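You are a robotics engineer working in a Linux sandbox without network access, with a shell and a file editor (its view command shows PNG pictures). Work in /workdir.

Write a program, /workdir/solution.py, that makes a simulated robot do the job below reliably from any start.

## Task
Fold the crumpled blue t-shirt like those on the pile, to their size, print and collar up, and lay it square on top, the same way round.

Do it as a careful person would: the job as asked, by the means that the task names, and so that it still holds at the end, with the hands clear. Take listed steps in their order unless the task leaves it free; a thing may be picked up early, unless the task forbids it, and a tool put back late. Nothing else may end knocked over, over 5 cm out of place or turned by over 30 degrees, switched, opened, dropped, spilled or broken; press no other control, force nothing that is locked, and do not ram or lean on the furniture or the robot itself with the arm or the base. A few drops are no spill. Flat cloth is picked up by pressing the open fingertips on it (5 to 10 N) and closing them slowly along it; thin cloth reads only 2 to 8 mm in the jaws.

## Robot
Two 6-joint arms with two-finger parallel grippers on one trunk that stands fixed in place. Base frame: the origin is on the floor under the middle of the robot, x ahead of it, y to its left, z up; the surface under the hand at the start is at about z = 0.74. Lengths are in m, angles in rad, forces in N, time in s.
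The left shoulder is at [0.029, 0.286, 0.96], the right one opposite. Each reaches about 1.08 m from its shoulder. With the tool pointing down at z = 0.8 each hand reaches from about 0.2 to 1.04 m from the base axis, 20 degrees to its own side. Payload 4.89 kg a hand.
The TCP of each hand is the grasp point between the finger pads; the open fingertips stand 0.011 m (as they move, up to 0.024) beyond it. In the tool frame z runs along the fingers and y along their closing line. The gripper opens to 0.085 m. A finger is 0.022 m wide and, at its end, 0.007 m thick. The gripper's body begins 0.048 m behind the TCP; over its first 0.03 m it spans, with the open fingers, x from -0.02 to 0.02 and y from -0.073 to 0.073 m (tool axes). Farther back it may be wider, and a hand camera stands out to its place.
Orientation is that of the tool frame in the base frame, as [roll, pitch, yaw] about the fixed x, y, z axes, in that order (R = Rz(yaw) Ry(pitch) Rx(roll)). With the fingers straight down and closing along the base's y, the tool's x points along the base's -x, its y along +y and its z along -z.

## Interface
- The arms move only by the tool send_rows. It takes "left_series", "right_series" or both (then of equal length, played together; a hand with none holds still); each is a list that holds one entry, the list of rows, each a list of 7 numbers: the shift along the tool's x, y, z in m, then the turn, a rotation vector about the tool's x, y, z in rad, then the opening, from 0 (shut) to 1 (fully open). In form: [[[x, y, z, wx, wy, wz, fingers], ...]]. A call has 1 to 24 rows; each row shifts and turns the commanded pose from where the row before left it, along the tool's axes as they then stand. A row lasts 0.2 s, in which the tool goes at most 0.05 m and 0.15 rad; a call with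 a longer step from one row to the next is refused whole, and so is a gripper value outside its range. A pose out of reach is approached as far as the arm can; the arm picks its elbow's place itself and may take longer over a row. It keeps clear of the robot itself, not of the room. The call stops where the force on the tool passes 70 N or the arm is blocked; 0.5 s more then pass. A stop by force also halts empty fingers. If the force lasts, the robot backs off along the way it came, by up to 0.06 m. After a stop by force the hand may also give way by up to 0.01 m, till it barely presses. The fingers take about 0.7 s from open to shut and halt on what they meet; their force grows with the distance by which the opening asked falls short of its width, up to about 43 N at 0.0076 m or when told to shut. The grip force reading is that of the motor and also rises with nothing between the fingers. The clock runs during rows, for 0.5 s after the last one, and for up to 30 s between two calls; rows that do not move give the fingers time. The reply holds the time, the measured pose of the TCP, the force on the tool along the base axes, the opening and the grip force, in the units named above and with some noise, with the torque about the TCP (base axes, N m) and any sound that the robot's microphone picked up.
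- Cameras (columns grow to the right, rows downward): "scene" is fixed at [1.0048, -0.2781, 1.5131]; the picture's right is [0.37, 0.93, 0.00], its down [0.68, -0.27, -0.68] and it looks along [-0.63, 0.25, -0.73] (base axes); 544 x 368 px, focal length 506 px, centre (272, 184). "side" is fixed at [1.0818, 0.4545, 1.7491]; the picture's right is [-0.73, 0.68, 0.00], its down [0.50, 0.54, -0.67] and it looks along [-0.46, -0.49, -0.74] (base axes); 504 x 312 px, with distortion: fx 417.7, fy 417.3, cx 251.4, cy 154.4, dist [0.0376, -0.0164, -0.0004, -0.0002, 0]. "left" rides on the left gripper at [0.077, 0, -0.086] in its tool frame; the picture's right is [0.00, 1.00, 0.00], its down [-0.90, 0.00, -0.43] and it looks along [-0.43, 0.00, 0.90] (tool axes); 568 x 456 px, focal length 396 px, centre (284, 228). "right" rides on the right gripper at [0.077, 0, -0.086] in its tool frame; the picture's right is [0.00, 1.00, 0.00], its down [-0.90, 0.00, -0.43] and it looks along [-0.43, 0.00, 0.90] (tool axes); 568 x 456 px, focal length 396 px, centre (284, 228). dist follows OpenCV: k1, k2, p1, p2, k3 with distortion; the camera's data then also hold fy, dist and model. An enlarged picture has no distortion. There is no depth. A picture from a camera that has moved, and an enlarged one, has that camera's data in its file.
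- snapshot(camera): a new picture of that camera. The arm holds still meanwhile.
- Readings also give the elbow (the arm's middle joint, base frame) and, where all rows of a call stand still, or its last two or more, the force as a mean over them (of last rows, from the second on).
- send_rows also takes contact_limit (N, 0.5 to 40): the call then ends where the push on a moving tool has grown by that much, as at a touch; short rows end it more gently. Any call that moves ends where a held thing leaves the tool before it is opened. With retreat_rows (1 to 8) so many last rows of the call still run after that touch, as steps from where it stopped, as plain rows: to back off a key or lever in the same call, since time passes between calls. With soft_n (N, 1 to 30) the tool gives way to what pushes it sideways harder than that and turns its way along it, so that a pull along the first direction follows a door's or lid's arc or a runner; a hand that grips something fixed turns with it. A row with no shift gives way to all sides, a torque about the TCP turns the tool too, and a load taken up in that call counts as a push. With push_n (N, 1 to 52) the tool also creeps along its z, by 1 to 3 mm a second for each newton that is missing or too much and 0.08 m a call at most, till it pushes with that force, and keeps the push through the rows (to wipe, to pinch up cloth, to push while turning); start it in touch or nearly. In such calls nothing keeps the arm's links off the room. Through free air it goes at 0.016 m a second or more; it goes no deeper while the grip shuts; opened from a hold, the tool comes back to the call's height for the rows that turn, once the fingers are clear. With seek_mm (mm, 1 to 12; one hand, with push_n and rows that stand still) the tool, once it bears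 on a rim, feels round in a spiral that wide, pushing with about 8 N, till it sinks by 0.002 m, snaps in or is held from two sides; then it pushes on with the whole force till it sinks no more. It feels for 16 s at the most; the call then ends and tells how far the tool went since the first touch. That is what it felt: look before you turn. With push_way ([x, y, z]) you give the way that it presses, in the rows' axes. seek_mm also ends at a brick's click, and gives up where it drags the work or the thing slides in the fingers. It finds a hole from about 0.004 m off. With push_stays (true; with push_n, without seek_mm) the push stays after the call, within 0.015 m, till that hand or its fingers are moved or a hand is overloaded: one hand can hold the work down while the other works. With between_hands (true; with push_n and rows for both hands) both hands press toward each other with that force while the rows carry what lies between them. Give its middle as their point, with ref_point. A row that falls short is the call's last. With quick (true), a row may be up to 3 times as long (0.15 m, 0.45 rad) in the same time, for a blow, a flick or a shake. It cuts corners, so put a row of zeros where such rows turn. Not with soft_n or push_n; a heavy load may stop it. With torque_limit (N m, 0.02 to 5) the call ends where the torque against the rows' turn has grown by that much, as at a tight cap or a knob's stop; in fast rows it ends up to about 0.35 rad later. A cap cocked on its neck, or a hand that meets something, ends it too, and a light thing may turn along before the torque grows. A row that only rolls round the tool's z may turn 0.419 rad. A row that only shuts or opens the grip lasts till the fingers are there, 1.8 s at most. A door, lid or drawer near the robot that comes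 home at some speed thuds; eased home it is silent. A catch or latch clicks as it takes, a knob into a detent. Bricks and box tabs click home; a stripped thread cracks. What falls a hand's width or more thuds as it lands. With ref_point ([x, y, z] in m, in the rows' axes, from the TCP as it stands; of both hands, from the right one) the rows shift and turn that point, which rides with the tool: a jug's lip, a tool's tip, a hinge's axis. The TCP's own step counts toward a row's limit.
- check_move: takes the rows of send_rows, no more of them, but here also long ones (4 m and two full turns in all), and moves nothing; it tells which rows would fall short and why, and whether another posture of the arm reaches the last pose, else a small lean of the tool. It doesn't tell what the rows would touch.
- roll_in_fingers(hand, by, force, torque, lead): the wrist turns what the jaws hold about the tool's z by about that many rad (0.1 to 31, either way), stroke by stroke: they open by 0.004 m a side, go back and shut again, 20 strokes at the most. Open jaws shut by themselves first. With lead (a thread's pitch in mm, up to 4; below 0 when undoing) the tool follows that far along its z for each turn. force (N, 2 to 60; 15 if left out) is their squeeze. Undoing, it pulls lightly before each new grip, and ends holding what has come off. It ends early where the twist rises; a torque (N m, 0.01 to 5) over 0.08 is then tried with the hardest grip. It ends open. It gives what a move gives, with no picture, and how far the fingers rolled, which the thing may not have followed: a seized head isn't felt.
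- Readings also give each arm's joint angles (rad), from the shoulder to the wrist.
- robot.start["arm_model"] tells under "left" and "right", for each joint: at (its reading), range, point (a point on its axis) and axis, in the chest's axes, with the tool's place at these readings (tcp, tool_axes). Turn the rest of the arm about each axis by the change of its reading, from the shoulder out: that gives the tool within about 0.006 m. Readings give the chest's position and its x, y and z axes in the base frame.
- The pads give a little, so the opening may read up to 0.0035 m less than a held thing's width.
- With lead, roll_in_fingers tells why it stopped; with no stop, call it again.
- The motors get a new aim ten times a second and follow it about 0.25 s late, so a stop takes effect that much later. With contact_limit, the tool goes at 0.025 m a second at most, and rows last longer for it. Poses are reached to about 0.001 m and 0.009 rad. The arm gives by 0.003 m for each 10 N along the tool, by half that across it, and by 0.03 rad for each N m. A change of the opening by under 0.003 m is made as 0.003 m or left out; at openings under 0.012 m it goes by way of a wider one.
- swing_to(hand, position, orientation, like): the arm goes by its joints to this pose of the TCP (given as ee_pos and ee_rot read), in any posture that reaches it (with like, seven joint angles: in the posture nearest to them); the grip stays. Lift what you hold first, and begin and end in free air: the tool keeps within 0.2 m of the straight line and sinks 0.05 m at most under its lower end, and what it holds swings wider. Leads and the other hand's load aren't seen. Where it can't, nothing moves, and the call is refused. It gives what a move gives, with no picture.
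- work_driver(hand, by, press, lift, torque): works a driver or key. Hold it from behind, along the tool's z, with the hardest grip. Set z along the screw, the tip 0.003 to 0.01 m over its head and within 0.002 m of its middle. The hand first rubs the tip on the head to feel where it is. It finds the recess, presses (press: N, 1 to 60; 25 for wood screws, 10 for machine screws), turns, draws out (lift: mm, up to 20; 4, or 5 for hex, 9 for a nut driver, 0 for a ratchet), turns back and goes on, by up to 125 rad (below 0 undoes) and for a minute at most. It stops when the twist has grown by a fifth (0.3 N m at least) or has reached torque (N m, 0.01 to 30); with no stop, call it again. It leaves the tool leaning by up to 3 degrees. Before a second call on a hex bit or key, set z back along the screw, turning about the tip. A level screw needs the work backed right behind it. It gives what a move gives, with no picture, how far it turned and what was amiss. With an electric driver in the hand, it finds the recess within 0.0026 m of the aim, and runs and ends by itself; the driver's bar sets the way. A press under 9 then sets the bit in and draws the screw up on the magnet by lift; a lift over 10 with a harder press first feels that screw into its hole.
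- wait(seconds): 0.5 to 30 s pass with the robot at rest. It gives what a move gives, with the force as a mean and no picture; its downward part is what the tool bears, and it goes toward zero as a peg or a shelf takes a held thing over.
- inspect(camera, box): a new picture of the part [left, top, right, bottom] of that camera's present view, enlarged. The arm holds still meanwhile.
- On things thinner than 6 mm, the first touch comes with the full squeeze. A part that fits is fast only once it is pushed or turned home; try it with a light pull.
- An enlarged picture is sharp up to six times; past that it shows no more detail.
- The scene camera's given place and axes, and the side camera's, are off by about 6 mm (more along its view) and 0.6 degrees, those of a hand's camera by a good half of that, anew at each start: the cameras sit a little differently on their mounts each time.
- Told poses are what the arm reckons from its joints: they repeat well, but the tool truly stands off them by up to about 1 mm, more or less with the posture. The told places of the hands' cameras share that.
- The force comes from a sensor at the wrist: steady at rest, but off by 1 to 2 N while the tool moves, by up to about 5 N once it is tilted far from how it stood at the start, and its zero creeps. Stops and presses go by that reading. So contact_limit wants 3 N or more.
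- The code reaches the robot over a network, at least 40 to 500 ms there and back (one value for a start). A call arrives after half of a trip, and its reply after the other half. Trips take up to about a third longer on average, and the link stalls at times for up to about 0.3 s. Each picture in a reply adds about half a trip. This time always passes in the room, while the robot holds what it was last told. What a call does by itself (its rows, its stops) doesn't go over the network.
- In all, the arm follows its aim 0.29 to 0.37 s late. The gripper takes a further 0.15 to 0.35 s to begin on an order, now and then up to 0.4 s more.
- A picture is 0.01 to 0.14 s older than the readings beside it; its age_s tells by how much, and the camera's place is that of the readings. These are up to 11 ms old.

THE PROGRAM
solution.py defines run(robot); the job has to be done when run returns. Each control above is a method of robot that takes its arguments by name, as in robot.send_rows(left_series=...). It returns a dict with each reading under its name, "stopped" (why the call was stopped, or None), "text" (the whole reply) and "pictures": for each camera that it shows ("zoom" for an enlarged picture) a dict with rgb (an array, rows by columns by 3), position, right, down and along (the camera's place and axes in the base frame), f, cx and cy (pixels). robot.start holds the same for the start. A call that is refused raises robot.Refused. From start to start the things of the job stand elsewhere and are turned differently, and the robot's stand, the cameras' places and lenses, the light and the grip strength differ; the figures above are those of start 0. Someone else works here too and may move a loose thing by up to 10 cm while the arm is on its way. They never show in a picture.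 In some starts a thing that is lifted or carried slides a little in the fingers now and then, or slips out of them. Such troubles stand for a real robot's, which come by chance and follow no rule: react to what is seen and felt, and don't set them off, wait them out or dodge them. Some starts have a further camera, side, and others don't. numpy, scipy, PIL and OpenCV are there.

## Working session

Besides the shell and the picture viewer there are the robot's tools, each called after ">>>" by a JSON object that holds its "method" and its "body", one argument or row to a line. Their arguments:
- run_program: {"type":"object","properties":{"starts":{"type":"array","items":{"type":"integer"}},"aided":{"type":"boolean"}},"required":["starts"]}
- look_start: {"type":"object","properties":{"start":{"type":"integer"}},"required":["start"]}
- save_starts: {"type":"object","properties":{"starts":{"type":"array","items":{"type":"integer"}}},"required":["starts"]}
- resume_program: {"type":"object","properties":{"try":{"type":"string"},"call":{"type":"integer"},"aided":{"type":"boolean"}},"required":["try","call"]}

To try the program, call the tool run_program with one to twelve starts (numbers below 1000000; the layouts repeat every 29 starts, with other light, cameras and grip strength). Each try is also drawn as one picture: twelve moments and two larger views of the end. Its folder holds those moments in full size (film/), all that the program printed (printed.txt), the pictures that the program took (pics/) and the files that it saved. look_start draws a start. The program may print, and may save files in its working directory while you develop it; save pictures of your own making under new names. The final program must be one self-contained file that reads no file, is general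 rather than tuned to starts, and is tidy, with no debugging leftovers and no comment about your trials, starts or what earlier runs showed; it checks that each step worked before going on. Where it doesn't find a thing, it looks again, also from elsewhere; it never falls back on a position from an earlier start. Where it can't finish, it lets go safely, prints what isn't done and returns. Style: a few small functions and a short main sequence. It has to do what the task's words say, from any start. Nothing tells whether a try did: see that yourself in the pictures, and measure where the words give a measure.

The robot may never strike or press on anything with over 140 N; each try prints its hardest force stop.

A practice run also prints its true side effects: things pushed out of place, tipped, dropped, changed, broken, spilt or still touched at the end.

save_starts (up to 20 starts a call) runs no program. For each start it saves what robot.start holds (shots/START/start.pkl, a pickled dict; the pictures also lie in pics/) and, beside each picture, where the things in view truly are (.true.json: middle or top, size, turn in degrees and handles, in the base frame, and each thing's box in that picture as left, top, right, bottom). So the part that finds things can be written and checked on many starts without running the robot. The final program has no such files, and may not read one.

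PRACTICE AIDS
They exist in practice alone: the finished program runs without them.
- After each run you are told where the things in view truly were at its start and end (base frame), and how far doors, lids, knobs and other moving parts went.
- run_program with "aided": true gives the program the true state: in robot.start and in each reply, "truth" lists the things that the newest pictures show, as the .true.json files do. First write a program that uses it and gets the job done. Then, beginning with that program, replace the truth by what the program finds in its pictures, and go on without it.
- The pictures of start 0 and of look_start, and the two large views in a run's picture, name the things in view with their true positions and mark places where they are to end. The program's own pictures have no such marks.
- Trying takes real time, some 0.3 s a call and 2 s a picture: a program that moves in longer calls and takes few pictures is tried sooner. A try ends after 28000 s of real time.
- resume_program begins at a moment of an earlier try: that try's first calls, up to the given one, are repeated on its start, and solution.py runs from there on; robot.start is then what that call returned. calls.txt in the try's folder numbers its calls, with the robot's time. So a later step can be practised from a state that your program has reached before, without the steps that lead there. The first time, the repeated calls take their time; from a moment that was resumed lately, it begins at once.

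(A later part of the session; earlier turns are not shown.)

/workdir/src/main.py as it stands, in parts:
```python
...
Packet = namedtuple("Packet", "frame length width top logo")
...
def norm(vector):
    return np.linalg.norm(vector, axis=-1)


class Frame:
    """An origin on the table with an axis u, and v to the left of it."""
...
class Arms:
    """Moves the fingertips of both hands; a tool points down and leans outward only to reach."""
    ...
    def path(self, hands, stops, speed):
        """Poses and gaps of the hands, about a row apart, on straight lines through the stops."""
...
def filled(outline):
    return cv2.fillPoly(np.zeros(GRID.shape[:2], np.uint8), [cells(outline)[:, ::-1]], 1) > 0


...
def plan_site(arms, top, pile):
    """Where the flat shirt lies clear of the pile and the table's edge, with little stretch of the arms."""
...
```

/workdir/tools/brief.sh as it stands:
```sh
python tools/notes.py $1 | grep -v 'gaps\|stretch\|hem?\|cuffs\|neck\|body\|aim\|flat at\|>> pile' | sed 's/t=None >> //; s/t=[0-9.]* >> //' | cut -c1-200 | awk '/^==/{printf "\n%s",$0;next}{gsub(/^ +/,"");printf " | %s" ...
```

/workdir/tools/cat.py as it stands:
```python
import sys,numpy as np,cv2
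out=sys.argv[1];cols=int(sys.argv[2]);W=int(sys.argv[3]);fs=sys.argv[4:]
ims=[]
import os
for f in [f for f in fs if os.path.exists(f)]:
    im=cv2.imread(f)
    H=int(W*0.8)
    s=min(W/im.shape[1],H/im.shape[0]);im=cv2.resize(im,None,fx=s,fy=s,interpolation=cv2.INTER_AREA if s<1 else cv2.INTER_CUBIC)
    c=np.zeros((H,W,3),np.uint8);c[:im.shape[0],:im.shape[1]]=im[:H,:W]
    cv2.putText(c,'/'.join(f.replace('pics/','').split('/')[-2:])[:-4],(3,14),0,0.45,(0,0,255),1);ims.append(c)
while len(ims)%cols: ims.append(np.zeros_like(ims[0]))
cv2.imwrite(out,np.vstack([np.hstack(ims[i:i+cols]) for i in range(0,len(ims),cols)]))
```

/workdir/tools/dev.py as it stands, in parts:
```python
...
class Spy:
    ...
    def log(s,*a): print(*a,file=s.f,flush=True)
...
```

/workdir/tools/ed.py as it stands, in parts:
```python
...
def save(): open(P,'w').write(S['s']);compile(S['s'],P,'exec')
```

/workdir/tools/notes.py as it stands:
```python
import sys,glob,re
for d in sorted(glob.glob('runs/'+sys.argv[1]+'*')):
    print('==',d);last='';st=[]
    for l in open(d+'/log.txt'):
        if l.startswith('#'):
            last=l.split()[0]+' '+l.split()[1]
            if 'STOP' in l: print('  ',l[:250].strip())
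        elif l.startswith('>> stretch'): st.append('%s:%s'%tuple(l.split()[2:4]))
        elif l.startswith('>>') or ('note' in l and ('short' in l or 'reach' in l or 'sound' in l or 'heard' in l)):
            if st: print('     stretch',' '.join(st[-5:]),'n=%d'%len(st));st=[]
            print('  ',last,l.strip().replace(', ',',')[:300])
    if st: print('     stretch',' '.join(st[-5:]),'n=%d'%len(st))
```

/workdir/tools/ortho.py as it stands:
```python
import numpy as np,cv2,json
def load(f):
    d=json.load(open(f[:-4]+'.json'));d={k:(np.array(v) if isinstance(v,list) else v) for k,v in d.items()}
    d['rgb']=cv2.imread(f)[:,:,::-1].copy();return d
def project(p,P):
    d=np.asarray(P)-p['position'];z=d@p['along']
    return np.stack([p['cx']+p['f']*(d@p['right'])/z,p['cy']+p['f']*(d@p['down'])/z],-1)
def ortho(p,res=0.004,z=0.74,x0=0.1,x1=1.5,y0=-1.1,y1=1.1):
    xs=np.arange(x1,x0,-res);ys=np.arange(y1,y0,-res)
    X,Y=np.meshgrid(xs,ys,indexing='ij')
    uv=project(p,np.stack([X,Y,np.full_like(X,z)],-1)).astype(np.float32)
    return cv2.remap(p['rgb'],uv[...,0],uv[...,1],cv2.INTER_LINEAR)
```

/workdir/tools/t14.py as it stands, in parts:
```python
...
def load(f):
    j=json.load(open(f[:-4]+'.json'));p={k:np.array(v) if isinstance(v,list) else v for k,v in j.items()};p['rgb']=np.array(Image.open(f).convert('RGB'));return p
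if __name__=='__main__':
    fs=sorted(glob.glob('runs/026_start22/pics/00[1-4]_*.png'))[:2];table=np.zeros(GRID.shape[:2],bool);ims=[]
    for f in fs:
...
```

```bash
cd /workdir && sh tools/brief.sh 037 && python tools/cat.py view/a.png 4 400 $(for s in 78 79 81 82 83 84 85 86 87 88 89; do ls runs/037_start$s/d*_final.png | head -1; done)
```

```text
== runs/037_start78 | >> layout 31284 {'snap': 0,'tilt': 0.08} | #7 site [0.69,0.13] -0.0 0.981 0.026000000536441803 | #56 misfit 0.0 0.0 | #71 hem out 0.069 | #85 hem out 0.069 | #92 strip 0.489 0.194 0.202 0.187 0.809 | #103 packet 0.243 0.193 0.203 0.917 | #103 neat [0.002,0.002,-0.002,0.001] 0.869 0.831 51.06 [-0.028,0.006] | #103 stand [0.0,0.0] | #105 packet 0.244 0.193 0.203 0.912 | #105 neat [0.002,0.002,-0.002,0.0] 0.867 0.818 50.84 [-0.029,0.006] | #113 neat [0.003,-0.002,0.004,-0.001] 0.902 0.83 52.2 [-0.027,0.005]
== runs/037_start79 | >> layout 30371 {'snap': 0,'tilt': 0.14} | #7 site [0.61,0.1] -0.0 0.897 0.06199999898672104 | #54 misfit 0.0 0.0 | #69 hem out 0.06 | #83 hem out 0.066 | #90 strip 0.481 0.19 0.2 0.186 -3.491 | #101 packet 0.239 0.193 0.203 0.937 | #101 neat [0.001,0.001,0.001,-0.003] 0.92 0.909 57.92 [-0.037,-0.001] | #101 stand [0.0,0.0] | #103 packet 0.239 0.193 0.202 0.936 | #103 neat [0.001,0.001,0.0,-0.003] 0.918 0.901 57.6 [-0.037,-0.001] | #111 neat [0.004,0.004,0.004,-0.003] 0.904 0.873 53.72 [-0.036,-0.004]
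== runs/037_start80 | >> layout 33053 {'snap': 0,'tilt': 0.14} | #7 site [0.95,0.13] -44.706 1.161 0.023000000044703484 | #19 t=38.2 note left hand out of reach,approached as far as the arm can: row 7 (row 7: joint 3 at its end (1 is at the shoulder); short by 0.006 m and 0.0 rad) | #19 SETBACK the left hand fell short | #22 t=45.8 note right hand out of reach,approached as far as the arm can: row 14 (row 14: joint 3 at its end (1 is at the shoulder); short by 0.013 m and 0.0 rad) | #34 site [0.95,0.13] -44.715 1.161 0.02199999988079071 | #37 t=75.8 note right hand out of reach,approached as far as the arm can: row 21 (row 21: joint 3 at its end (1 is at the shoulder); short by 0.014 m and 0.052 rad) | #37 SETBACK the left hand fell short | #49 site [0.95,0.13] -44.703 1.161 0.02199999988079071 | #52 t=105.5 note right hand out of reach,approached as far as the arm can: row 21 (row 21: joint 3 at its end (1 is at the shoulder); short by 0.014 m and 0.035 rad) | #52 SETBACK the left hand fell short
== runs/037_start81 | >> layout 33297 {'snap': 0,'tilt': 0.14} | #7 site [0.74,0.0] -0.0 0.969 0.026000000536441803 | #42 misfit 0.0 0.0 | #57 hem out 0.059 | #71 hem out 0.066 | #78 strip 0.485 0.197 0.21 0.194 -0.669 | #89 packet 0.242 0.206 0.212 0.907 | #89 neat [0.002,0.002,0.002,0.002] 0.889 0.834 49.16 [-0.037,-0.003] | #89 stand [-0.01,0.06] | #97 slid [0.016,-0.007] | #99 packet 0.242 0.206 0.211 0.908 | #99 neat [0.006,0.006,0.001,0.002] 0.889 0.84 49.22 [-0.037,-0.002] | #106 neat [0.005,0.013,0.014,-0.004] 0.866 0.837 51.38 [-0.025,-0.003] | #112 back [0.0,0.019]
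== runs/037_start82 | >> layout 31391 {'snap': 0,'tilt': 0.14} | #7 site [0.62,0.13] 0.0 0.921 0.057999998331069946 | #54 misfit 0.0 0.0 | #69 hem out 0.068 | #83 hem out 0.064 | #90 strip 0.481 0.194 0.214 0.19 -3.264 | #101 packet 0.238 0.207 0.214 0.918 | #101 neat [-0.001,-0.001,0.006,0.005] 0.887 0.902 51.76 [-0.038,0.003] | #101 stand [0.0,0.0] | #103 packet 0.239 0.207 0.214 0.916 | #103 neat [-0.0,-0.0,0.006,0.004] 0.885 0.914 51.68 [-0.038,0.003] | #111 neat [0.002,0.006,0.016,0.004] 0.874 0.906 51.04 [-0.035,0.002]
== runs/037_start83 | >> layout 33616 {'snap': 0,'tilt': 0.08} | #7 site [0.61,0.06] -0.0 0.877 0.05999999865889549 | #43 misfit 0.0 0.0 | #58 hem out 0.063 | #72 hem out 0.064 | #79 strip 0.479 0.19 0.204 0.186 -4.239 | #90 packet 0.234 0.198 0.204 0.945 | #90 neat [-0.002,-0.002,-0.002,-0.001] 0.918 0.812 51.08 [-0.036,-0.009] | #90 stand [0.01,0.0] | #92 packet 0.234 0.198 0.204 0.942 | #92 neat [-0.002,-0.002,-0.002,-0.0] 0.915 0.82 51.06 [-0.036,-0.01] | #100 neat [0.003,0.011,-0.001,0.006] 0.88 0.877 51.82 [-0.029,-0.008]
== runs/037_start84 | >> layout 33567 {'snap': 0,'tilt': 0.14} | #7 site [0.78,0.01] -0.0 1.01 0.02199999988079071 | #43 misfit 0.0 0.0 | #58 hem out 0.065 | #72 hem out 0.07 | #79 strip 0.486 0.197 0.204 0.193 -0.68 | #90 packet 0.235 0.196 0.2 0.92 | #90 neat [-0.001,-0.001,-0.004,-0.004] 0.905 0.805 47.92 [-0.038,-0.003] | #90 stand [-0.1,0.08] | #98 slid [0.018,-0.007] | #100 packet 0.234 0.196 0.202 0.928 | #100 neat [0.001,0.001,-0.004,-0.005] 0.912 0.811 47.82 [-0.037,-0.003] | #108 neat [0.005,0.014,0.003,0.004] 0.889 0.889 48.56 [-0.032,0.001] | #114 back [-0.003,0.009]
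== runs/037_start85 | >> layout 26311 {'snap': 0,'tilt': 0.14} | #7 site [0.67,0.0] -0.0 0.905 0.0560000017285347 | #43 misfit 0.0 0.0 | #58 hem out 0.071 | #72 hem out 0.067 | #79 strip 0.484 0.193 0.208 0.191 -0.901 | #90 packet 0.24 0.2 0.205 0.924 | #90 neat [0.001,0.001,-0.002,-0.002] 0.906 0.875 52.02 [-0.038,-0.0] | #90 stand [-0.01,0.13] | #98 slid [0.018,-0.007] | #100 packet 0.24 0.2 0.204 0.926 | #100 neat [0.004,0.004,-0.002,-0.001] 0.909 0.865 52.02 [-0.038,-0.0] | #108 neat [0.005,0.003,0.003,-0.002] 0.897 0.905 54.78 [-0.029,0.002] | #114 back [0.004,0.011]
== runs/037_start86 | >> layout 36017 {'snap': 0,'tilt': 0.14} | #7 site [0.64,0.18] -0.0 0.965 0.023000000044703484 | #42 misfit 0.0 0.0 | #57 hem out 0.069 | #71 hem out 0.069 | #78 strip 0.484 0.199 0.206 0.194 0.184 | #89 packet 0.235 0.198 0.208 0.949 | #89 neat [-0.001,-0.001,-0.0,0.001] 0.908 0.895 52.7 [-0.038,0.002] | #89 stand [0.0,0.0] | #91 packet 0.233 0.198 0.208 0.956 | #91 neat [-0.002,-0.002,-0.001,0.001] 0.914 0.889 52.7 [-0.037,0.002] | #99 neat [0.004,0.008,0.005,-0.003] 0.885 0.895 50.76 [-0.036,-0.002]
== runs/037_start87 | >> layout 35197 {'snap': 0,'tilt': 0.14} | #7 site [0.69,0.09] -0.0 0.962 0.026000000536441803 | #57 misfit 0.0 0.0 | #72 hem out 0.067 | #86 hem out 0.07 | #93 strip 0.483 0.197 0.204 0.19 -3.139 | #104 packet 0.235 0.196 0.202 0.941 | #104 neat [-0.001,-0.001,-0.002,-0.002] 0.909 0.835 52.56 [-0.034,0.002] | #104 stand [0.0,0.0] | #106 packet 0.234 0.196 0.202 0.946 | #106 neat [-0.002,-0.002,-0.002,-0.002] 0.918 0.828 52.58 [-0.035,0.002] | #114 neat [0.003,0.008,0.011,0.003] 0.876 0.845 52.24 [-0.03,0.001]
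== runs/037_start88 | >> layout 34947 {'snap': 0,'tilt': 0.14} | #7 site [0.78,0.14] 0.0 1.065 0.02199999988079071 | #55 misfit 0.0 0.0 | #70 hem out 0.048 | #72 catch 3.5 | #85 hem out 0.06 | #92 strip 0.482 0.2 0.218 0.196 -3.778 | #103 packet 0.244 0.216 0.226 0.897 | #103 neat [0.002,0.002,0.009,0.01] 0.859 0.805 54.5 [-0.03,0.011] | #103 stand [-0.06,-0.0] | #109 slid [0.016,-0.001] | #111 packet 0.24 0.217 0.226 0.911 | #111 neat [0.004,0.004,0.008,0.009] 0.874 0.803 54.36 [-0.028,0.011] | #119 neat [0.005,-0.006,0.021,0.015] 0.851 0.802 41.96 [-0.041,-0.01] | #123 back [0.003,-0.001] | #123 SETBACK the shirt does not lie square on the pile | #224 t=549.3 note right hand out of reach,approached as far as the arm can: row 1 (row 1: joint 3 at its end (1 is at the shoulder); short by 0.041 m and 0.052 rad) | #224 SETBACK the left hand fell short | #236 site [0.78,0.15] -0.0 1.069 0.02199999988079071 | #240 t=583.1 note right hand out of reach,approached as far as the arm can: row 1 (row 1: joint 3 at its end (1 is at the shoulder); short by 0.041 m and 0.052 rad) | #240 SETBACK the left hand fell short
== runs/037_start89 | >> layout 33453 {'snap': 0,'tilt': 0.14} | #7 site [0.61,0.13] -0.0 0.913 0.06199999898672104 | #55 misfit 0.0 0.0 | #70 hem out 0.072 | #84 hem out 0.076 | #91 strip 0.488 0.195 0.203 0.19 -1.441 | #102 packet 0.239 0.194 0.198 0.942 | #102 neat [-0.0,-0.0,-0.004,-0.004] 0.925 0.888 52.88 [-0.038,0.001] | #102 stand [0.0,0.0] | #104 packet 0.239 0.195 0.199 0.941 | #104 neat [-0.0,-0.0,-0.004,-0.005] 0.923 0.888 52.8 [-0.037,0.001] | #112 neat [0.004,0.007,0.002,-0.003] 0.914 0.886 47.54 [-0.03,-0.003]
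```

View /workdir/view/a.png

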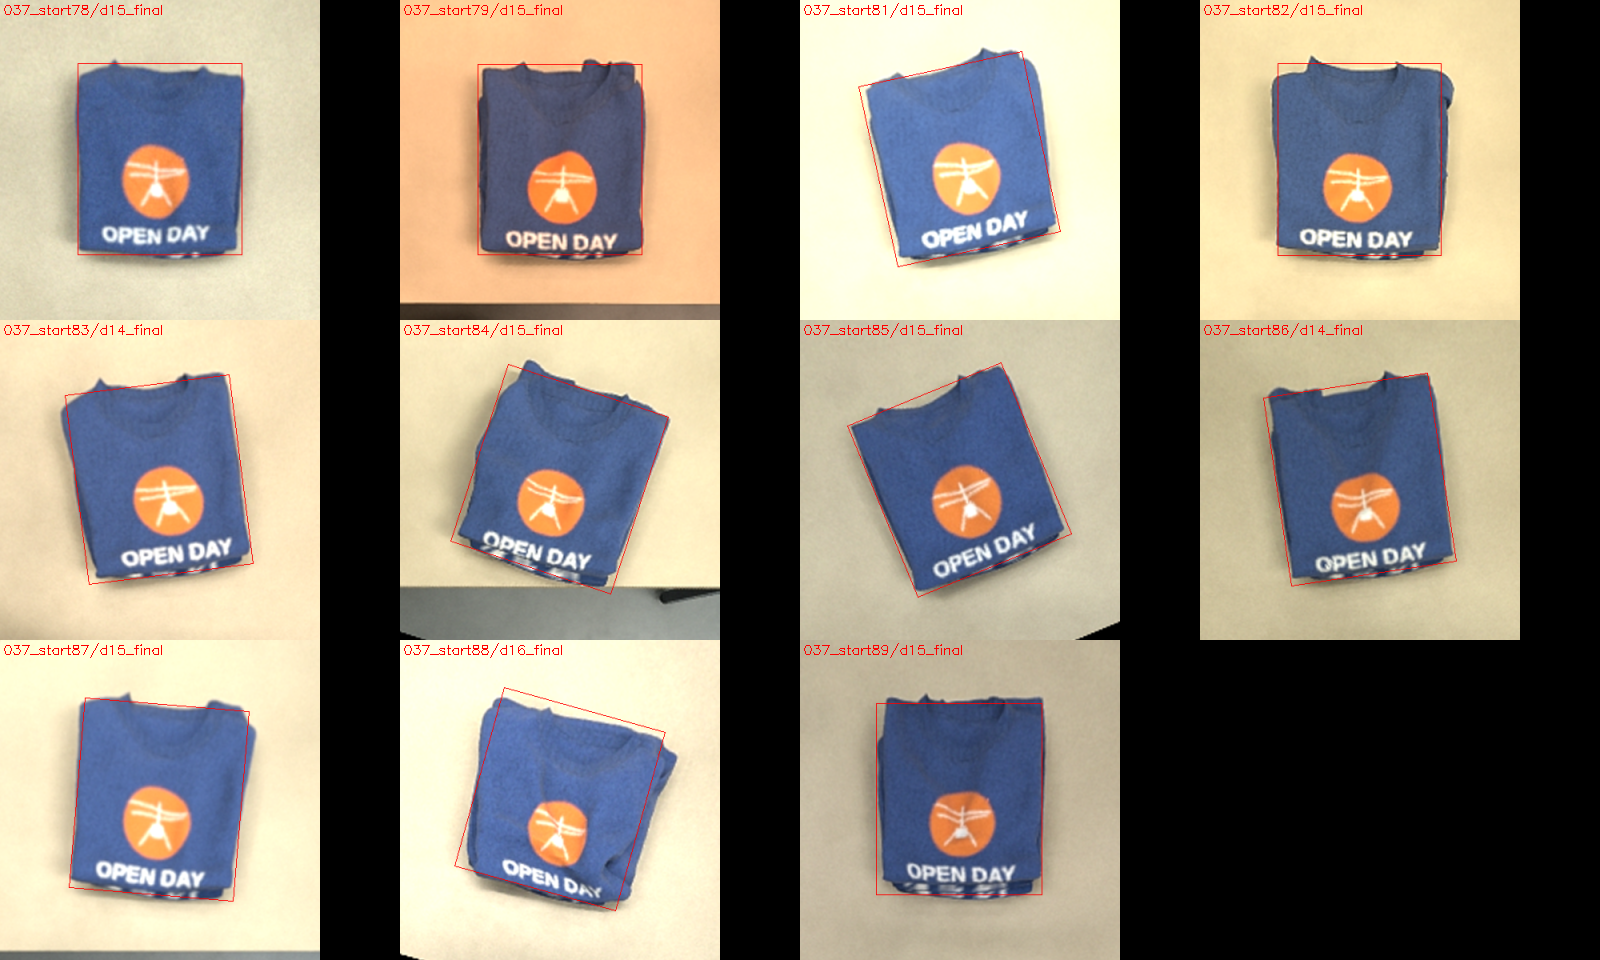

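```bash
cd /workdir && ls runs/037_start88 runs/037_start80 runs/037_start80/pics && python tools/cat.py view/a.png 6 300 runs/037_start88/d*.png && python tools/notes.py 037_start88 | tail -60 | cut -c1-220
```

```text
runs/037_start80:
calls.txt
d01_pile.png
d02_heap.png
d03_tail.png
d04_pile.png
d05_heap.png
d06_pile.png
d07_heap.png
film
film.png
log.txt
pics
printed.txt
solution.py

runs/037_start80/pics:
000_left.json
000_left.png
000_right.json
000_right.png
000_scene.json
000_scene.png
000_side.json
000_side.png
002_left.json
002_left.png
003_right.json
003_right.png
006_right.json
006_right.png
008_right.json
008_right.png
011_left.json
011_left.png
020_right.json
020_right.png
038_left.json
038_left.png
039_right.json
039_right.png
041_right.json
041_right.png
044_right.json
044_right.png
046_left.json
046_left.png
057_left.json
057_left.png
058_right.json
058_right.png
060_right.json
060_right.png
063_right.json
063_right.png
065_left.json
065_left.png

runs/037_start88:
calls.txt
d01_pile.png
d02_heap.png
d03_tail.png
d04_triangle.png
d05_hem.png
d06_flat.png
d07_side.png
d08_side.png
d09_side.png
d10_side.png
d11_strip.png
d12_pile.png
d13_packet.png
d14_pile.png
d15_packet.png
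d16_final.png
d17_final.png
d18_heap.png
d19_tail.png
d20_tail.png
d21_triangle.png
d22_triangle.png
d23_triangle.png
d24_triangle.png
d25_pile.png
d26_heap.png
film
film.png
log.txt
pics
printed.txt
solution.py
   #28 t=None >> slant 0.293 0.023 0.08 cuffs 0.48
   #30 t=69.2 >> gaps [2.3,2.3]
     stretch 0.454:1.47 0.478:1.38 0.502:1.17 0.526:2.66 0.55:6.12 n=6
   #42 t=None >> hem? 0.005 1.0 3.511 0.35
   #44 t=101.6 >> gaps [2.9,2.3]
     stretch 0.257:-0.5 0.269:0.07 0.281:0.66 0.293:0.27 0.305:2.09 n=5
   #55 t=None >> hem? 0.0 1.0 -1.423 0.344
   #55 t=None >> body 0.342 0.484 -1.639 -1.067
   #55 t=None >> neck 0.007 0.112 -0.001
   #55 t=None >> misfit 0.0 0.0
   #59 t=None >> aim -0.0 0.0
   #61 t=None >> body 0.342 0.485 -1.454 -1.216
   #61 t=None >> neck 0.007 0.11 -0.001
   #61 t=None >> flat at [1.026,0.311] [1.013,-0.033]
   #65 t=143.2 >> gaps [2.3]
   #70 t=None >> hem out 0.048
   #72 t=179.6 >> catch 3.5
   #80 t=200.2 >> gaps [4.1]
   #85 t=None >> hem out 0.06
   #87 t=218.5 >> gaps [2.9]
   #92 t=None >> body 0.2 0.482 -2.061 -5.494
   #92 t=None >> neck -0.001 0.11 -0.003
   #92 t=None >> strip 0.482 0.2 0.218 0.196 -3.778
   #94 t=237.6 >> gaps [3.5,3.2]
   #101 t=None >> pile [0.801,-0.243] -14.569 0.239 0.207 0.777 [-0.035,0.007]
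   #103 t=None >> body 0.216 0.224 -4.868 -1.17
   #103 t=None >> packet 0.244 0.216 0.226 0.897
   #103 t=None >> neat [0.002,0.002,0.009,0.01] 0.859 0.805 54.5 [-0.03,0.011]
   #103 t=None >> stand [-0.06,-0.0]
   #109 t=None >> pile [0.728,-0.223] -15.576 0.232 0.208 0.777 [-0.039,0.007]
   #109 t=None >> slid [0.016,-0.001]
   #111 t=None >> body 0.217 0.224 -5.016 -1.458
   #111 t=None >> packet 0.24 0.217 0.226 0.911
   #111 t=None >> neat [0.004,0.004,0.008,0.009] 0.874 0.803 54.36 [-0.028,0.011]
   #113 t=285.2 >> gaps [6.7,12.5]
   #119 t=None >> neat [0.005,-0.006,0.021,0.015] 0.851 0.802 41.96 [-0.041,-0.01]
   #123 t=None >> back [0.003,-0.001]
   #123 t=None >> SETBACK the shirt does not lie square on the pile
   #149 t=374.4 >> gaps [1.7]
   #156 t=391.8 >> gaps [2.9]
   #166 t=417.1 >> gaps [2.9]
     stretch 0.385:-0.49 0.409:0.72 0.433:0.28 0.457:0.42 0.481:2.47 n=5
   #177 t=None >> slant 0.37 0.008 0.053 cuffs 0.401
   #179 t=445.9 >> gaps [2.3,2.3]
     stretch 0.336:0.09 0.348:0.4 0.36:0.78 0.372:1.17 0.384:2.72 n=8
   #194 t=None >> hem? 0.026 1.0 -6.608 0.364
   #194 t=None >> slant 0.39 -0.038 0.087 cuffs 0.478
   #196 t=481.5 >> gaps [2.3,3.5]
     stretch 0.428:-0.41 0.452:0.11 0.476:0.42 0.5:0.98 0.524:2.34 n=5
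   #207 t=None >> slant 0.293 -0.046 0.001 cuffs 0.435
   #209 t=513.3 >> gaps [3.2,2.9]
     stretch 0.26:0.24 0.272:0.71 0.284:0.64 0.296:1.01 0.308:2.16 n=7
   #222 t=None >> hem? 0.006 0.856 -0.721 0.367
   #222 t=None >> slant 0.376 0.005 0.02 cuffs 0.456
   #224 t=549.3 note right hand out of reach,approached as far as the arm can: row 1 (row 1: joint 3 at its end (1 is at the shoulder); short by 0.041 m and 0.052 rad)
   #224 t=549.3 >> SETBACK the left hand fell short
   #236 t=None >> pile [0.805,-0.236] -15.704 0.235 0.211 0.777 [-0.038,0.005]
   #236 t=None >> site [0.78,0.15] -0.0 1.069 0.02199999988079071
   #240 t=583.1 note right hand out of reach,approached as far as the arm can: row 1 (row 1: joint 3 at its end (1 is at the shoulder); short by 0.041 m and 0.052 rad)
   #240 t=583.1 >> SETBACK the left hand fell short
```

View /workdir/view/a.png

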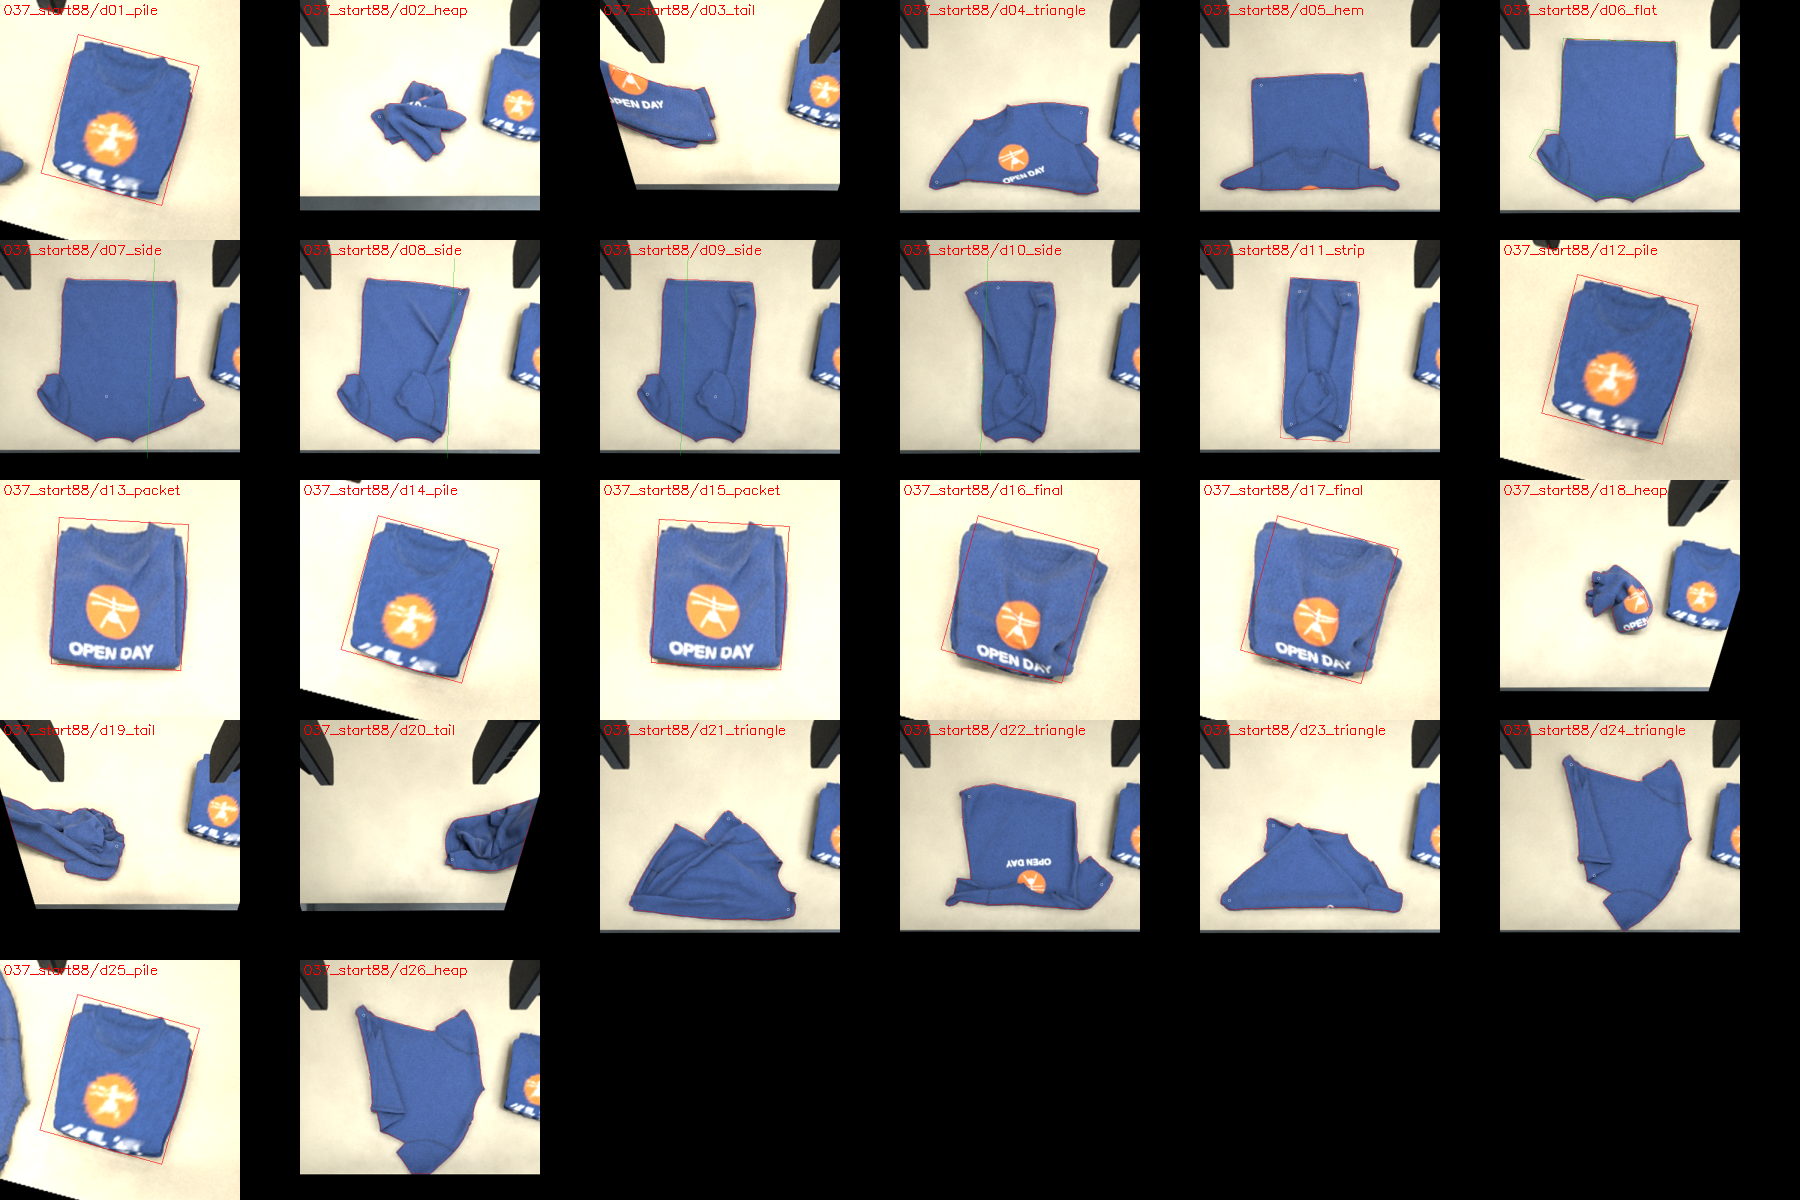

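```bash
cd /workdir && grep -n -A3 '^#22[0-6] \|^#23[7-9] \|^#24[0-5] ' runs/037_start88/log.txt | cut -c1-330 | grep -v '^--' | awk '!s[$0]++' | head -50; sed -n '222,226p' runs/037_start88/calls.txt | cut -c1-600
```

```text
351:#220 t=536.3 real=14/3013 send_rows [3]   L [0.9946, 0.328, 0.7827] F[1.5, -0.7, -0.2] gap 0.0281 0.0 | R [0.9879, -0.0516, 0.7845] F[1.6, -0.9, -3.0] gap 0.0281 0.0
352:#221 t=541.1 real=23/3036 send_rows [20]   L [0.6303, 0.1397, 1.2933] F[1.0, -0.3, -0.4] gap 0.0853 0.0 | R [0.4481, -0.4398, 1.0697] F[0.4, -0.7, -0.6] gap 0.0281 0.1
353:#222 t=None real=4/3040 snapshot  {'camera': 'left'}  
354-      note taken
355->> hem? 0.006 0.856 -0.721 0.367
356->> slant 0.376 0.005 0.02 cuffs 0.456
357:#223 t=548.3 real=7/3048 send_rows [24]   L [0.6571, 0.2275, 0.8668] F[1.3, -0.6, 0.1] gap 0.0452 0.0 | R [0.9502, 0.1911, 0.8377] F[2.0, -0.4, -6.0] gap 0.04 0.2
358:#224 t=549.3 real=2/3049 send_rows [4]   L [0.6586, 0.2321, 0.8461] F[1.3, -0.2, -0.4] gap 0.0452 0.1 | R [0.9515, 0.1933, 0.8381] F[1.9, -0.8, -5.6] gap 0.04 0.1
359-      note right hand out of reach, approached as far as the arm can: row 1 (row 1: joint 3 at its end (1 is at the shoulder); short by 0.041 m and 0.052 rad)
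360->> SETBACK the left hand fell short
361:#225 t=552.7 real=4/3053 send_rows [12]   L [0.4495, 0.5795, 1.0747] F[0.8, -0.7, -0.6] gap 0.0423 0.0
362:#226 t=558.3 real=6/3059 send_rows [24]   R [0.5673, -0.4026, 1.0374] F[0.6, -1.0, -1.0] gap 0.0429 0.1
363-#227 t=560.1 real=2/3060 send_rows [5]   R [0.4498, -0.581, 1.0745] F[1.2, -1.0, -0.3] gap 0.0429 0.0
364-#228 t=561.5 real=4/3064 send_rows [2]   L [0.4495, 0.5804, 1.0734] F[1.1, -0.1, -0.3] gap 0.0423 0.0
365-#229 t=562.8 real=1/3066 send_rows [2]   R [0.4496, -0.5795, 1.0734] F[0.6, -1.0, -0.5] gap 0.0429 0.0
379:#237 t=575.3 real=5/3084 send_rows [9]   L [0.654, 0.1258, 1.2942] F[1.6, -0.9, -0.6] gap 0.0853 0.1 | R [0.4511, -0.4543, 1.074] F[0.6, -0.3, -0.9] gap 0.0847 0.1
380:#238 t=None real=1/3085 snapshot  {'camera': 'left'}  
381-      note taken
382:#239 t=582.0 real=8/3094 send_rows [24]   L [0.4674, 0.6899, 1.0936] F[1.5, -0.7, 0.1] gap 0.0853 0.1 | R [0.9478, 0.1943, 0.8423] F[2.4, -0.5, -6.0] gap 0.0461 0.1
383:#240 t=583.1 real=2/3096 send_rows [4]   L [0.4587, 0.7183, 1.0831] F[1.8, -0.5, -0.4] gap 0.0853 0.1 | R [0.9499, 0.1966, 0.841] F[1.9, -0.8, -6.2] gap 0.0461 0.1
384-      note right hand out of reach, approached as far as the arm can: row 1 (row 1: joint 3 at its end (1 is at the shoulder); short by 0.041 m and 0.052 rad)
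385->> SETBACK the left hand fell short
386:#241 t=585.1 real=3/3099 send_rows [5]   L [0.449, 0.5794, 1.0744] F[1.1, -0.2, -0.1] gap 0.0853 0.0
387:#242 t=590.9 real=6/3105 send_rows [24]   R [0.5682, -0.4005, 1.0397] F[0.9, -1.3, -0.8] gap 0.042 0.1
388:#243 t=592.8 real=2/3107 send_rows [5]   R [0.4508, -0.5787, 1.0781] F[0.6, -0.8, -0.6] gap 0.042 0.0
389:#244 t=594.0 real=1/3108 send_rows [2]   L [0.45, 0.5796, 1.0735] F[1.3, -0.4, -1.3] gap 0.0853 0.0
390:#245 t=595.2 real=1/3109 send_rows [2]   R [0.4499, -0.5805, 1.0738] F[0.5, -0.7, 0.3] gap 0.042 0.1
222 541.4 s snapshot
223 548.3 s send_rows
224 549.3 s send_rows
225 552.7 s send_rows
226 558.3 s send_rows
```

```bash
cd /workdir && cat tools/tables.py | head -40; cat > tools/t15.py <<'E'
import sys,glob,pickle,time;sys.path.insert(0,'tools')
exec(open('src/main.py').read());exec(open('tools/dev.py').read())
LAST=[]
note=lambda *a:LAST.append(a); show=lambda *a,**k:None
T=pickle.load(open('tools/tables.pkl','rb'))
class R: start=pickle.load(open('shots/0/start.pkl','rb'))
arms=Arms(R)
for s in range(29):
    t=T[s];F=Frame(t['pile'],np.array([np.cos(t['yaw']),np.sin(t['yaw'])]));pile=Packet(F,0.239,0.206,0.78,None)
    top=filled(t['box']);S=plan_site(arms,top,pile);a=LAST[-1]
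    S2=plan_site(arms,top,pile._replace(frame=Frame((3,3),F.u)));b=LAST[-1]
    print(s,'pile',np.round(t['pile'],2),round(np.degrees(t['yaw'])),'edge',round(t['box'][:,0].min(),2),'y',t['box'][:,1].min().round(2),t['box'][:,1].max().round(2),'|',S.origin.round(2),round(a[3],3),round(a[4],3),'|',S2.origin.round(2),round(b[3],3),round(b[4],3), {k:np.round(v,2) for k,v in t.items() if k not in('box','pile','yaw')})
E
python tools/t15.py
```

```text
import sys,glob,pickle,json;sys.path.insert(0,'tools')
from ortho import *
res=0.004
X,Y=np.meshgrid(np.arange(0.1,1.4,res),np.arange(-1.1,1.1,res),indexing='ij')
out={}
for s in range(29):
    d=glob.glob(f'runs/01[56]_start{s}') or glob.glob(f'runs/005_start{s}')
    m=np.zeros(X.shape,bool)
    for f in sorted(glob.glob(d[0]+'/pics/*.png')):
        if '000_' in f: continue
        p=load(f);a=cv2.GaussianBlur(p['rgb'].astype(np.float32),(0,0),1)+4
        w=np.log(a[...,0]/a[...,2]); lit=a.max(2)>50
        ref=np.percentile(w[lit],85)
        t=((abs(w-ref)<0.11)&lit).astype(np.uint8)
        t=cv2.morphologyEx(t,cv2.MORPH_OPEN,np.ones((9,9)))
        n,l,st,_=cv2.connectedComponentsWithStats(t);t=(l==1+st[1:,4].argmax()).astype(np.uint8)
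        uv=project(p,np.stack([X,Y,0.74+0*X],-1)).astype(np.float32)
        m|=cv2.remap(t,uv[...,0],uv[...,1],0)>0
    pts=np.c_[X[m],Y[m]].astype(np.float32)
    r=cv2.minAreaRect(pts);box=cv2.boxPoints(r)
    th=[]
    for f in sorted(glob.glob(f'shots/{s}/pics/*.true.json')): th+=json.load(open(f))['things']
    P=sorted([t for t in th if 'size' in t],key=lambda t:-t['centre'][2])[0]
    out[s]=dict(box=box,pile=P['centre'][:2],yaw=np.radians(P['yaw']+90),heap=[t for t in th if 'own_corners' in t][0]['centre'][:2])
    print(s,'x %.2f %.2f y %.2f %.2f'%(pts[:,0].min(),pts[:,0].max(),pts[:,1].min(),pts[:,1].max()),np.round(r[1],2),round(r[2]),P['centre'][:2],P['yaw']+90)
pickle.dump(out,open('tools/tables.pkl','wb'))
0 pile [ 0.61 -0.32] -3 edge 0.41 y -0.74 0.65 | [0.69 0.09] 0.962 0.024 | [0.69 0.  ] 0.923 0.024 {'heap': array([ 0.6 , -0.06])}
1 pile [ 0.81 -0.24] -14 edge 0.49 y -0.67 0.76 | [0.78 0.14] 1.066 0.022 | [0.78 0.  ] 1.008 0.022 {'heap': array([0.74, 0.06])}
2 pile [ 0.54 -0.31] 3 edge 0.2 y -0.65 0.75 | [0.61 0.13] 0.913 0.058 | [0.56 0.  ] 0.805 0.102 {'heap': array([0.44, 0.06])}
3 pile [ 0.68 -0.18] 26 edge 0.35 y -0.5 0.9 | [0.67 0.2 ] 1.001 0.022 | [0.67 0.  ] 0.905 0.06 {'heap': array([0.56, 0.18])}
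4 pile [ 0.68 -0.42] -16 edge 0.41 y -0.75 0.66 | [0.69 0.01] 0.927 0.024 | [0.69 0.  ] 0.923 0.024 {'heap': array([ 0.64, -0.04])}
5 pile [ 0.73 -0.3 ] -30 edge 0.45 y -0.7 0.7 | [0.74 0.11] 1.016 0.024 | [0.74 0.  ] 0.97 0.022 {'heap': array([0.64, 0.08])}
6 pile [ 0.84 -0.38] -24 edge 0.5 y -0.75 0.66 | [0.79 0.02] 1.023 0.026 | [0.79 0.  ] 1.016 0.028 {'heap': array([ 0.72, -0.03])}
7 pile [ 0.7  -0.35] 29 edge 0.41 y -0.74 0.65 | [0.69 0.03] 0.935 0.02 | [0.69 0.  ] 0.923 0.024 {'heap': array([0.57, 0.02])}
8 pile [ 0.73 -0.34] -24 edge 0.5 y -0.65 0.75 | [0.78 0.12] 1.056 0.022 | [0.78 0.  ] 1.007 0.022 {'heap': array([0.71, 0.14])}
9 pile [ 0.72 -0.48] 28 edge 0.45 y -0.91 0.5 | [0.74 0.  ] 0.97 0.026 | [0.74 0.  ] 0.97 0.026 {'heap': array([ 0.65, -0.2 ])}
10 pile [ 0.68 -0.28] 30 edge 0.36 y -0.6 0.81 | [0.66 0.1 ] 0.94 0.022 | [0.67 0.  ] 0.905 0.056 {'heap': array([0.57, 0.1 ])}
11 pile [ 0.66 -0.34] -11 edge 0.41 y -0.75 0.66 | [0.69 0.09] 0.963 0.022 | [0.69 0.  ] 0.924 0.02 {'heap': array([ 0.62, -0.06])}
12 pile [ 0.54 -0.31] 12 edge 0.3 y -0.66 0.74 | [0.61 0.12] 0.907 0.052 | [0.62 0.  ] 0.859 0.062 {'heap': array([0.53, 0.05])}
13 pile [ 0.55 -0.42] -17 edge 0.3 y -0.76 0.65 | [0.62 0.05] 0.883 0.06 | [0.62 0.  ] 0.861 0.058 {'heap': array([0.55, 0.04])}
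14 pile [ 0.67 -0.11] 19 edge 0.4 y -0.46 0.96 | [0.69 0.27] 1.058 0.028 | [0.69 0.  ] 0.923 0.028 {'heap': array([0.65, 0.32])}
15 pile [ 0.56 -0.24] -27 edge 0.3 y -0.65 0.75 | [0.65 0.2 ] 0.985 0.021 | [0.62 0.  ] 0.859 0.058 {'heap': array([0.56, 0.12])}
16 pile [ 0.53 -0.34] -2 edge 0.24 y -0.75 0.66 | [0.59 0.1 ] 0.88 0.056 | [0.56 0.  ] 0.805 0.058 {'heap': array([ 0.46, -0.02])}
17 pile [ 0.44 -0.48] 27 edge 0.21 y -0.86 0.56 | [0.56 0.  ] 0.805 0.079 | [0.56 0.  ] 0.805 0.094 {'heap': array([ 0.42, -0.06])}
18 pile [ 0.61 -0.28] -6 edge 0.4 y -0.75 0.65 | [0.69 0.13] 0.981 0.022 | [0.69 0.  ] 0.923 0.028 {'heap': array([ 0.66, -0.04])}
19 pile [ 0.59 -0.63] -11 edge 0.31 y -0.95 0.46 | [0.63 0.  ] 0.868 0.06 | [0.63 0.  ] 0.868 0.06 {'heap': array([ 0.57, -0.25])}
20 pile [ 0.66 -0.28] -1 edge 0.41 y -0.75 0.65 | [0.69 0.13] 0.981 0.022 | [0.69 0.  ] 0.923 0.024 {'heap': array([0.64, 0.05])}
21 pile [ 0.44 -0.34] 1 edge 0.26 y -0.8 0.61 | [0.59 0.1 ] 0.88 0.062 | [0.58 0.  ] 0.823 0.062 {'heap': array([ 0.46, -0.05])}
22 pile [ 0.62 -0.1 ] -33 edge 0.13 y -0.72 0.89 | [0.88 0.22] 1.266 0.022 | [ 0.58 -0.13] 0.823 0.059 {'heap': array([0.84, 0.17])}
23 pile [ 0.74 -0.42] 11 edge 0.46 y -0.8 0.63 | [0.74 0.  ] 0.969 0.026 | [0.74 0.  ] 0.969 0.026 {'heap': array([ 0.63, -0.02])}
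24 pile [ 0.6  -0.32] -2 edge 0.3 y -0.76 0.65 | [0.61 0.12] 0.908 0.052 | [0.62 0.  ] 0.86 0.06 {'heap': array([ 0.53, -0.08])}
25 pile [ 0.43 -0.39] 10 edge 0.21 y -0.76 0.65 | [0.56 0.06] 0.834 0.064 | [0.56 0.  ] 0.805 0.09 {'heap': array([ 0.38, -0.06])}
26 pile [ 0.73 -0.42] -17 edge 0.5 y -0.75 0.66 | [0.78 0.02] 1.014 0.022 | [0.78 0.  ] 1.007 0.022 {'heap': array([ 0.78, -0.07])}
27 pile [ 0.68 -0.6 ] 20 edge 0.35 y -1.0 0.4 | [0.67 0.  ] 0.905 0.06 | [0.67 0.  ] 0.905 0.06 {'heap': array([ 0.56, -0.33])}
28 pile [ 0.62 -0.21] 11 edge 0.31 y -0.66 0.75 | [0.64 0.18] 0.966 0.024 | [0.63 0.  ] 0.869 0.062 {'heap': array([0.52, 0.14])}
```

```bash
cd /workdir && sed -i "s#runs/026_start22/pics/00\[1-4\]_\*.png#runs/037_start80/pics/00[23]_*.png#" tools/t14.py && python tools/t14.py && python - <<'E'
from PIL import Image
a=Image.open('/workdir/view/a.png');b=Image.open('/workdir/runs/037_start80/pics/000_scene.png');c=Image.open('/workdir/runs/037_start80/pics/000_side.png')
im=Image.new('RGB',(1100+550,700));im.paste(a,(0,0));im.paste(b,(1100,0));im.paste(c,(1100,380));im.save('/workdir/view/a.png')
E
```

```text
[[ 0.7   -0.696]
 [ 1.374 -0.042]
 [ 1.372  0.586]
 [ 1.226  0.734]
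 [ 1.088  0.67 ]
 [ 0.292 -0.142]
 [ 0.294 -0.294]]
```

View /workdir/view/a.png

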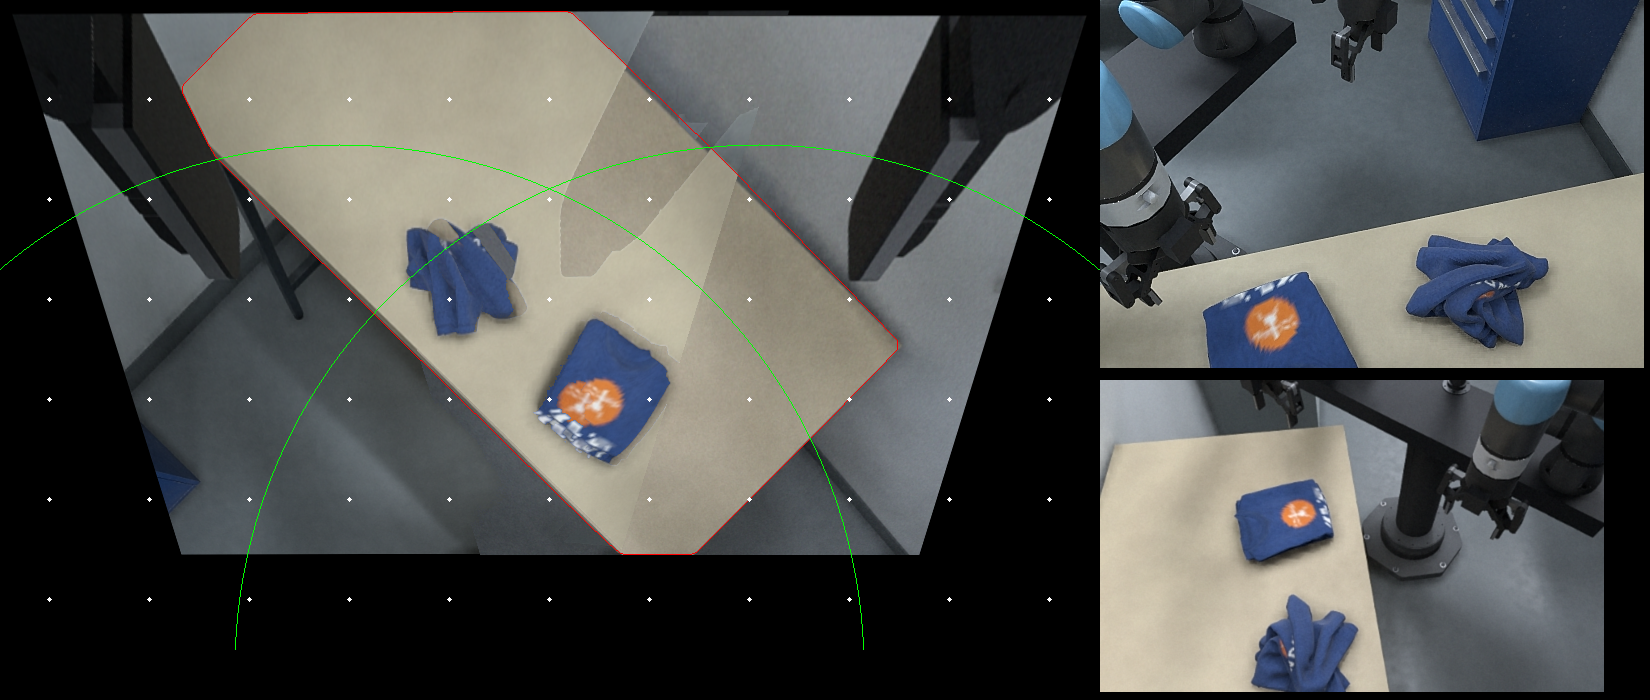

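```bash
cd /workdir && python - <<'E'
import glob,re,numpy as np
for d in sorted(glob.glob('runs/03[3-7]_*')):
    try: L=open(d+'/log.txt').read().split('\n')
    except: continue
    P=[eval(re.search(r'\[.*?\]',l).group()) for l in L if l.startswith('>> pile')]
    miss=[i for i,l in enumerate(L) if 'MISS' in l]
    slip=[l[:140] for l in L if 'STOP' in l]
    snd=[l[:100] for l in L if 'note' in l and ('thud' in l or 'sound' in l)]
    print(d[5:],np.round(np.linalg.norm(np.subtract(P[1],P[0])),3) if len(P)>1 else None,'miss',len(miss),[s[s.find('STOP'):][:70] for s in slip],snd[:2])
E
```

```text
033_start38 0.0 miss 0 [] []
033_start39 0.0 miss 0 [] []
033_start41 0.0 miss 0 [] []
033_start42 0.001 miss 0 [] []
033_start43 0.0 miss 0 [] []
033_start44 0.001 miss 2 [] []
033_start45 0.0 miss 1 [] []
033_start46 0.001 miss 0 [] []
033_start47 0.001 miss 0 [] []
033_start49 0.002 miss 0 [] []
033_start50 0.001 miss 1 [] []
033_start52 0.005 miss 0 [] []
035_start53 0.004 miss 0 [] []
035_start54 0.001 miss 2 [] []
035_start55 0.001 miss 0 [] []
035_start57 0.001 miss 0 ['STOP:stopped in row 13 (left hand): the held thing left the tool; the '] []
035_start58 0.002 miss 0 [] []
035_start59 0.001 miss 0 ['STOP:stopped in row 4 (right hand): the arm was blocked (forearm on so'] []
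035_start60 0.001 miss 0 [] []
035_start61 0.002 miss 0 [] []
035_start62 0.001 miss 0 [] []
035_start63 0.001 miss 0 [] []
035_start64 0.001 miss 0 [] []
035_start75 0.003 miss 2 [] []
036_start65 0.0 miss 0 ['STOP:stopped in row 9 (left hand): the force on the tool passed its li'] []
036_start66 0.001 miss 2 ['STOP:stopped in row 3 (right hand): the force on the tool passed its l'] []
036_start67 0.002 miss 0 ['STOP:stopped in row 10 (left hand): the arm was blocked; the commanded'] []
036_start68 0.0 miss 0 [] []
036_start69 0.002 miss 0 [] []
036_start70 0.001 miss 0 [] []
036_start71 0.001 miss 1 [] []
036_start72 0.001 miss 0 [] []
036_start73 0.002 miss 0 [] []
036_start74 0.001 miss 1 ['STOP:stopped in row 9 (right hand): the force on the tool passed its l'] []
036_start76 0.001 miss 0 [] []
036_start77 0.001 miss 0 ['STOP:stopped in row 12 (right hand): the held thing left the tool; the', 'STOP:stopped in row 9 (left hand): the arm was blocked (forearm on som', 'STOP:stopped in row 9 (left hand): the arm was blocked (forearm on som'] []
037_start78 0.001 miss 0 [] []
037_start79 0.001 miss 0 [] []
037_start80 0.001 miss 0 [] []
037_start81 0.001 miss 0 [] []
037_start82 0.004 miss 0 [] []
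037_start83 0.001 miss 0 [] []
037_start84 0.001 miss 0 [] []
037_start85 0.001 miss 0 [] []
037_start86 0.001 miss 0 [] []
037_start87 0.001 miss 0 [] []
037_start88 0.001 miss 0 [] []
037_start89 0.001 miss 0 [] []
```

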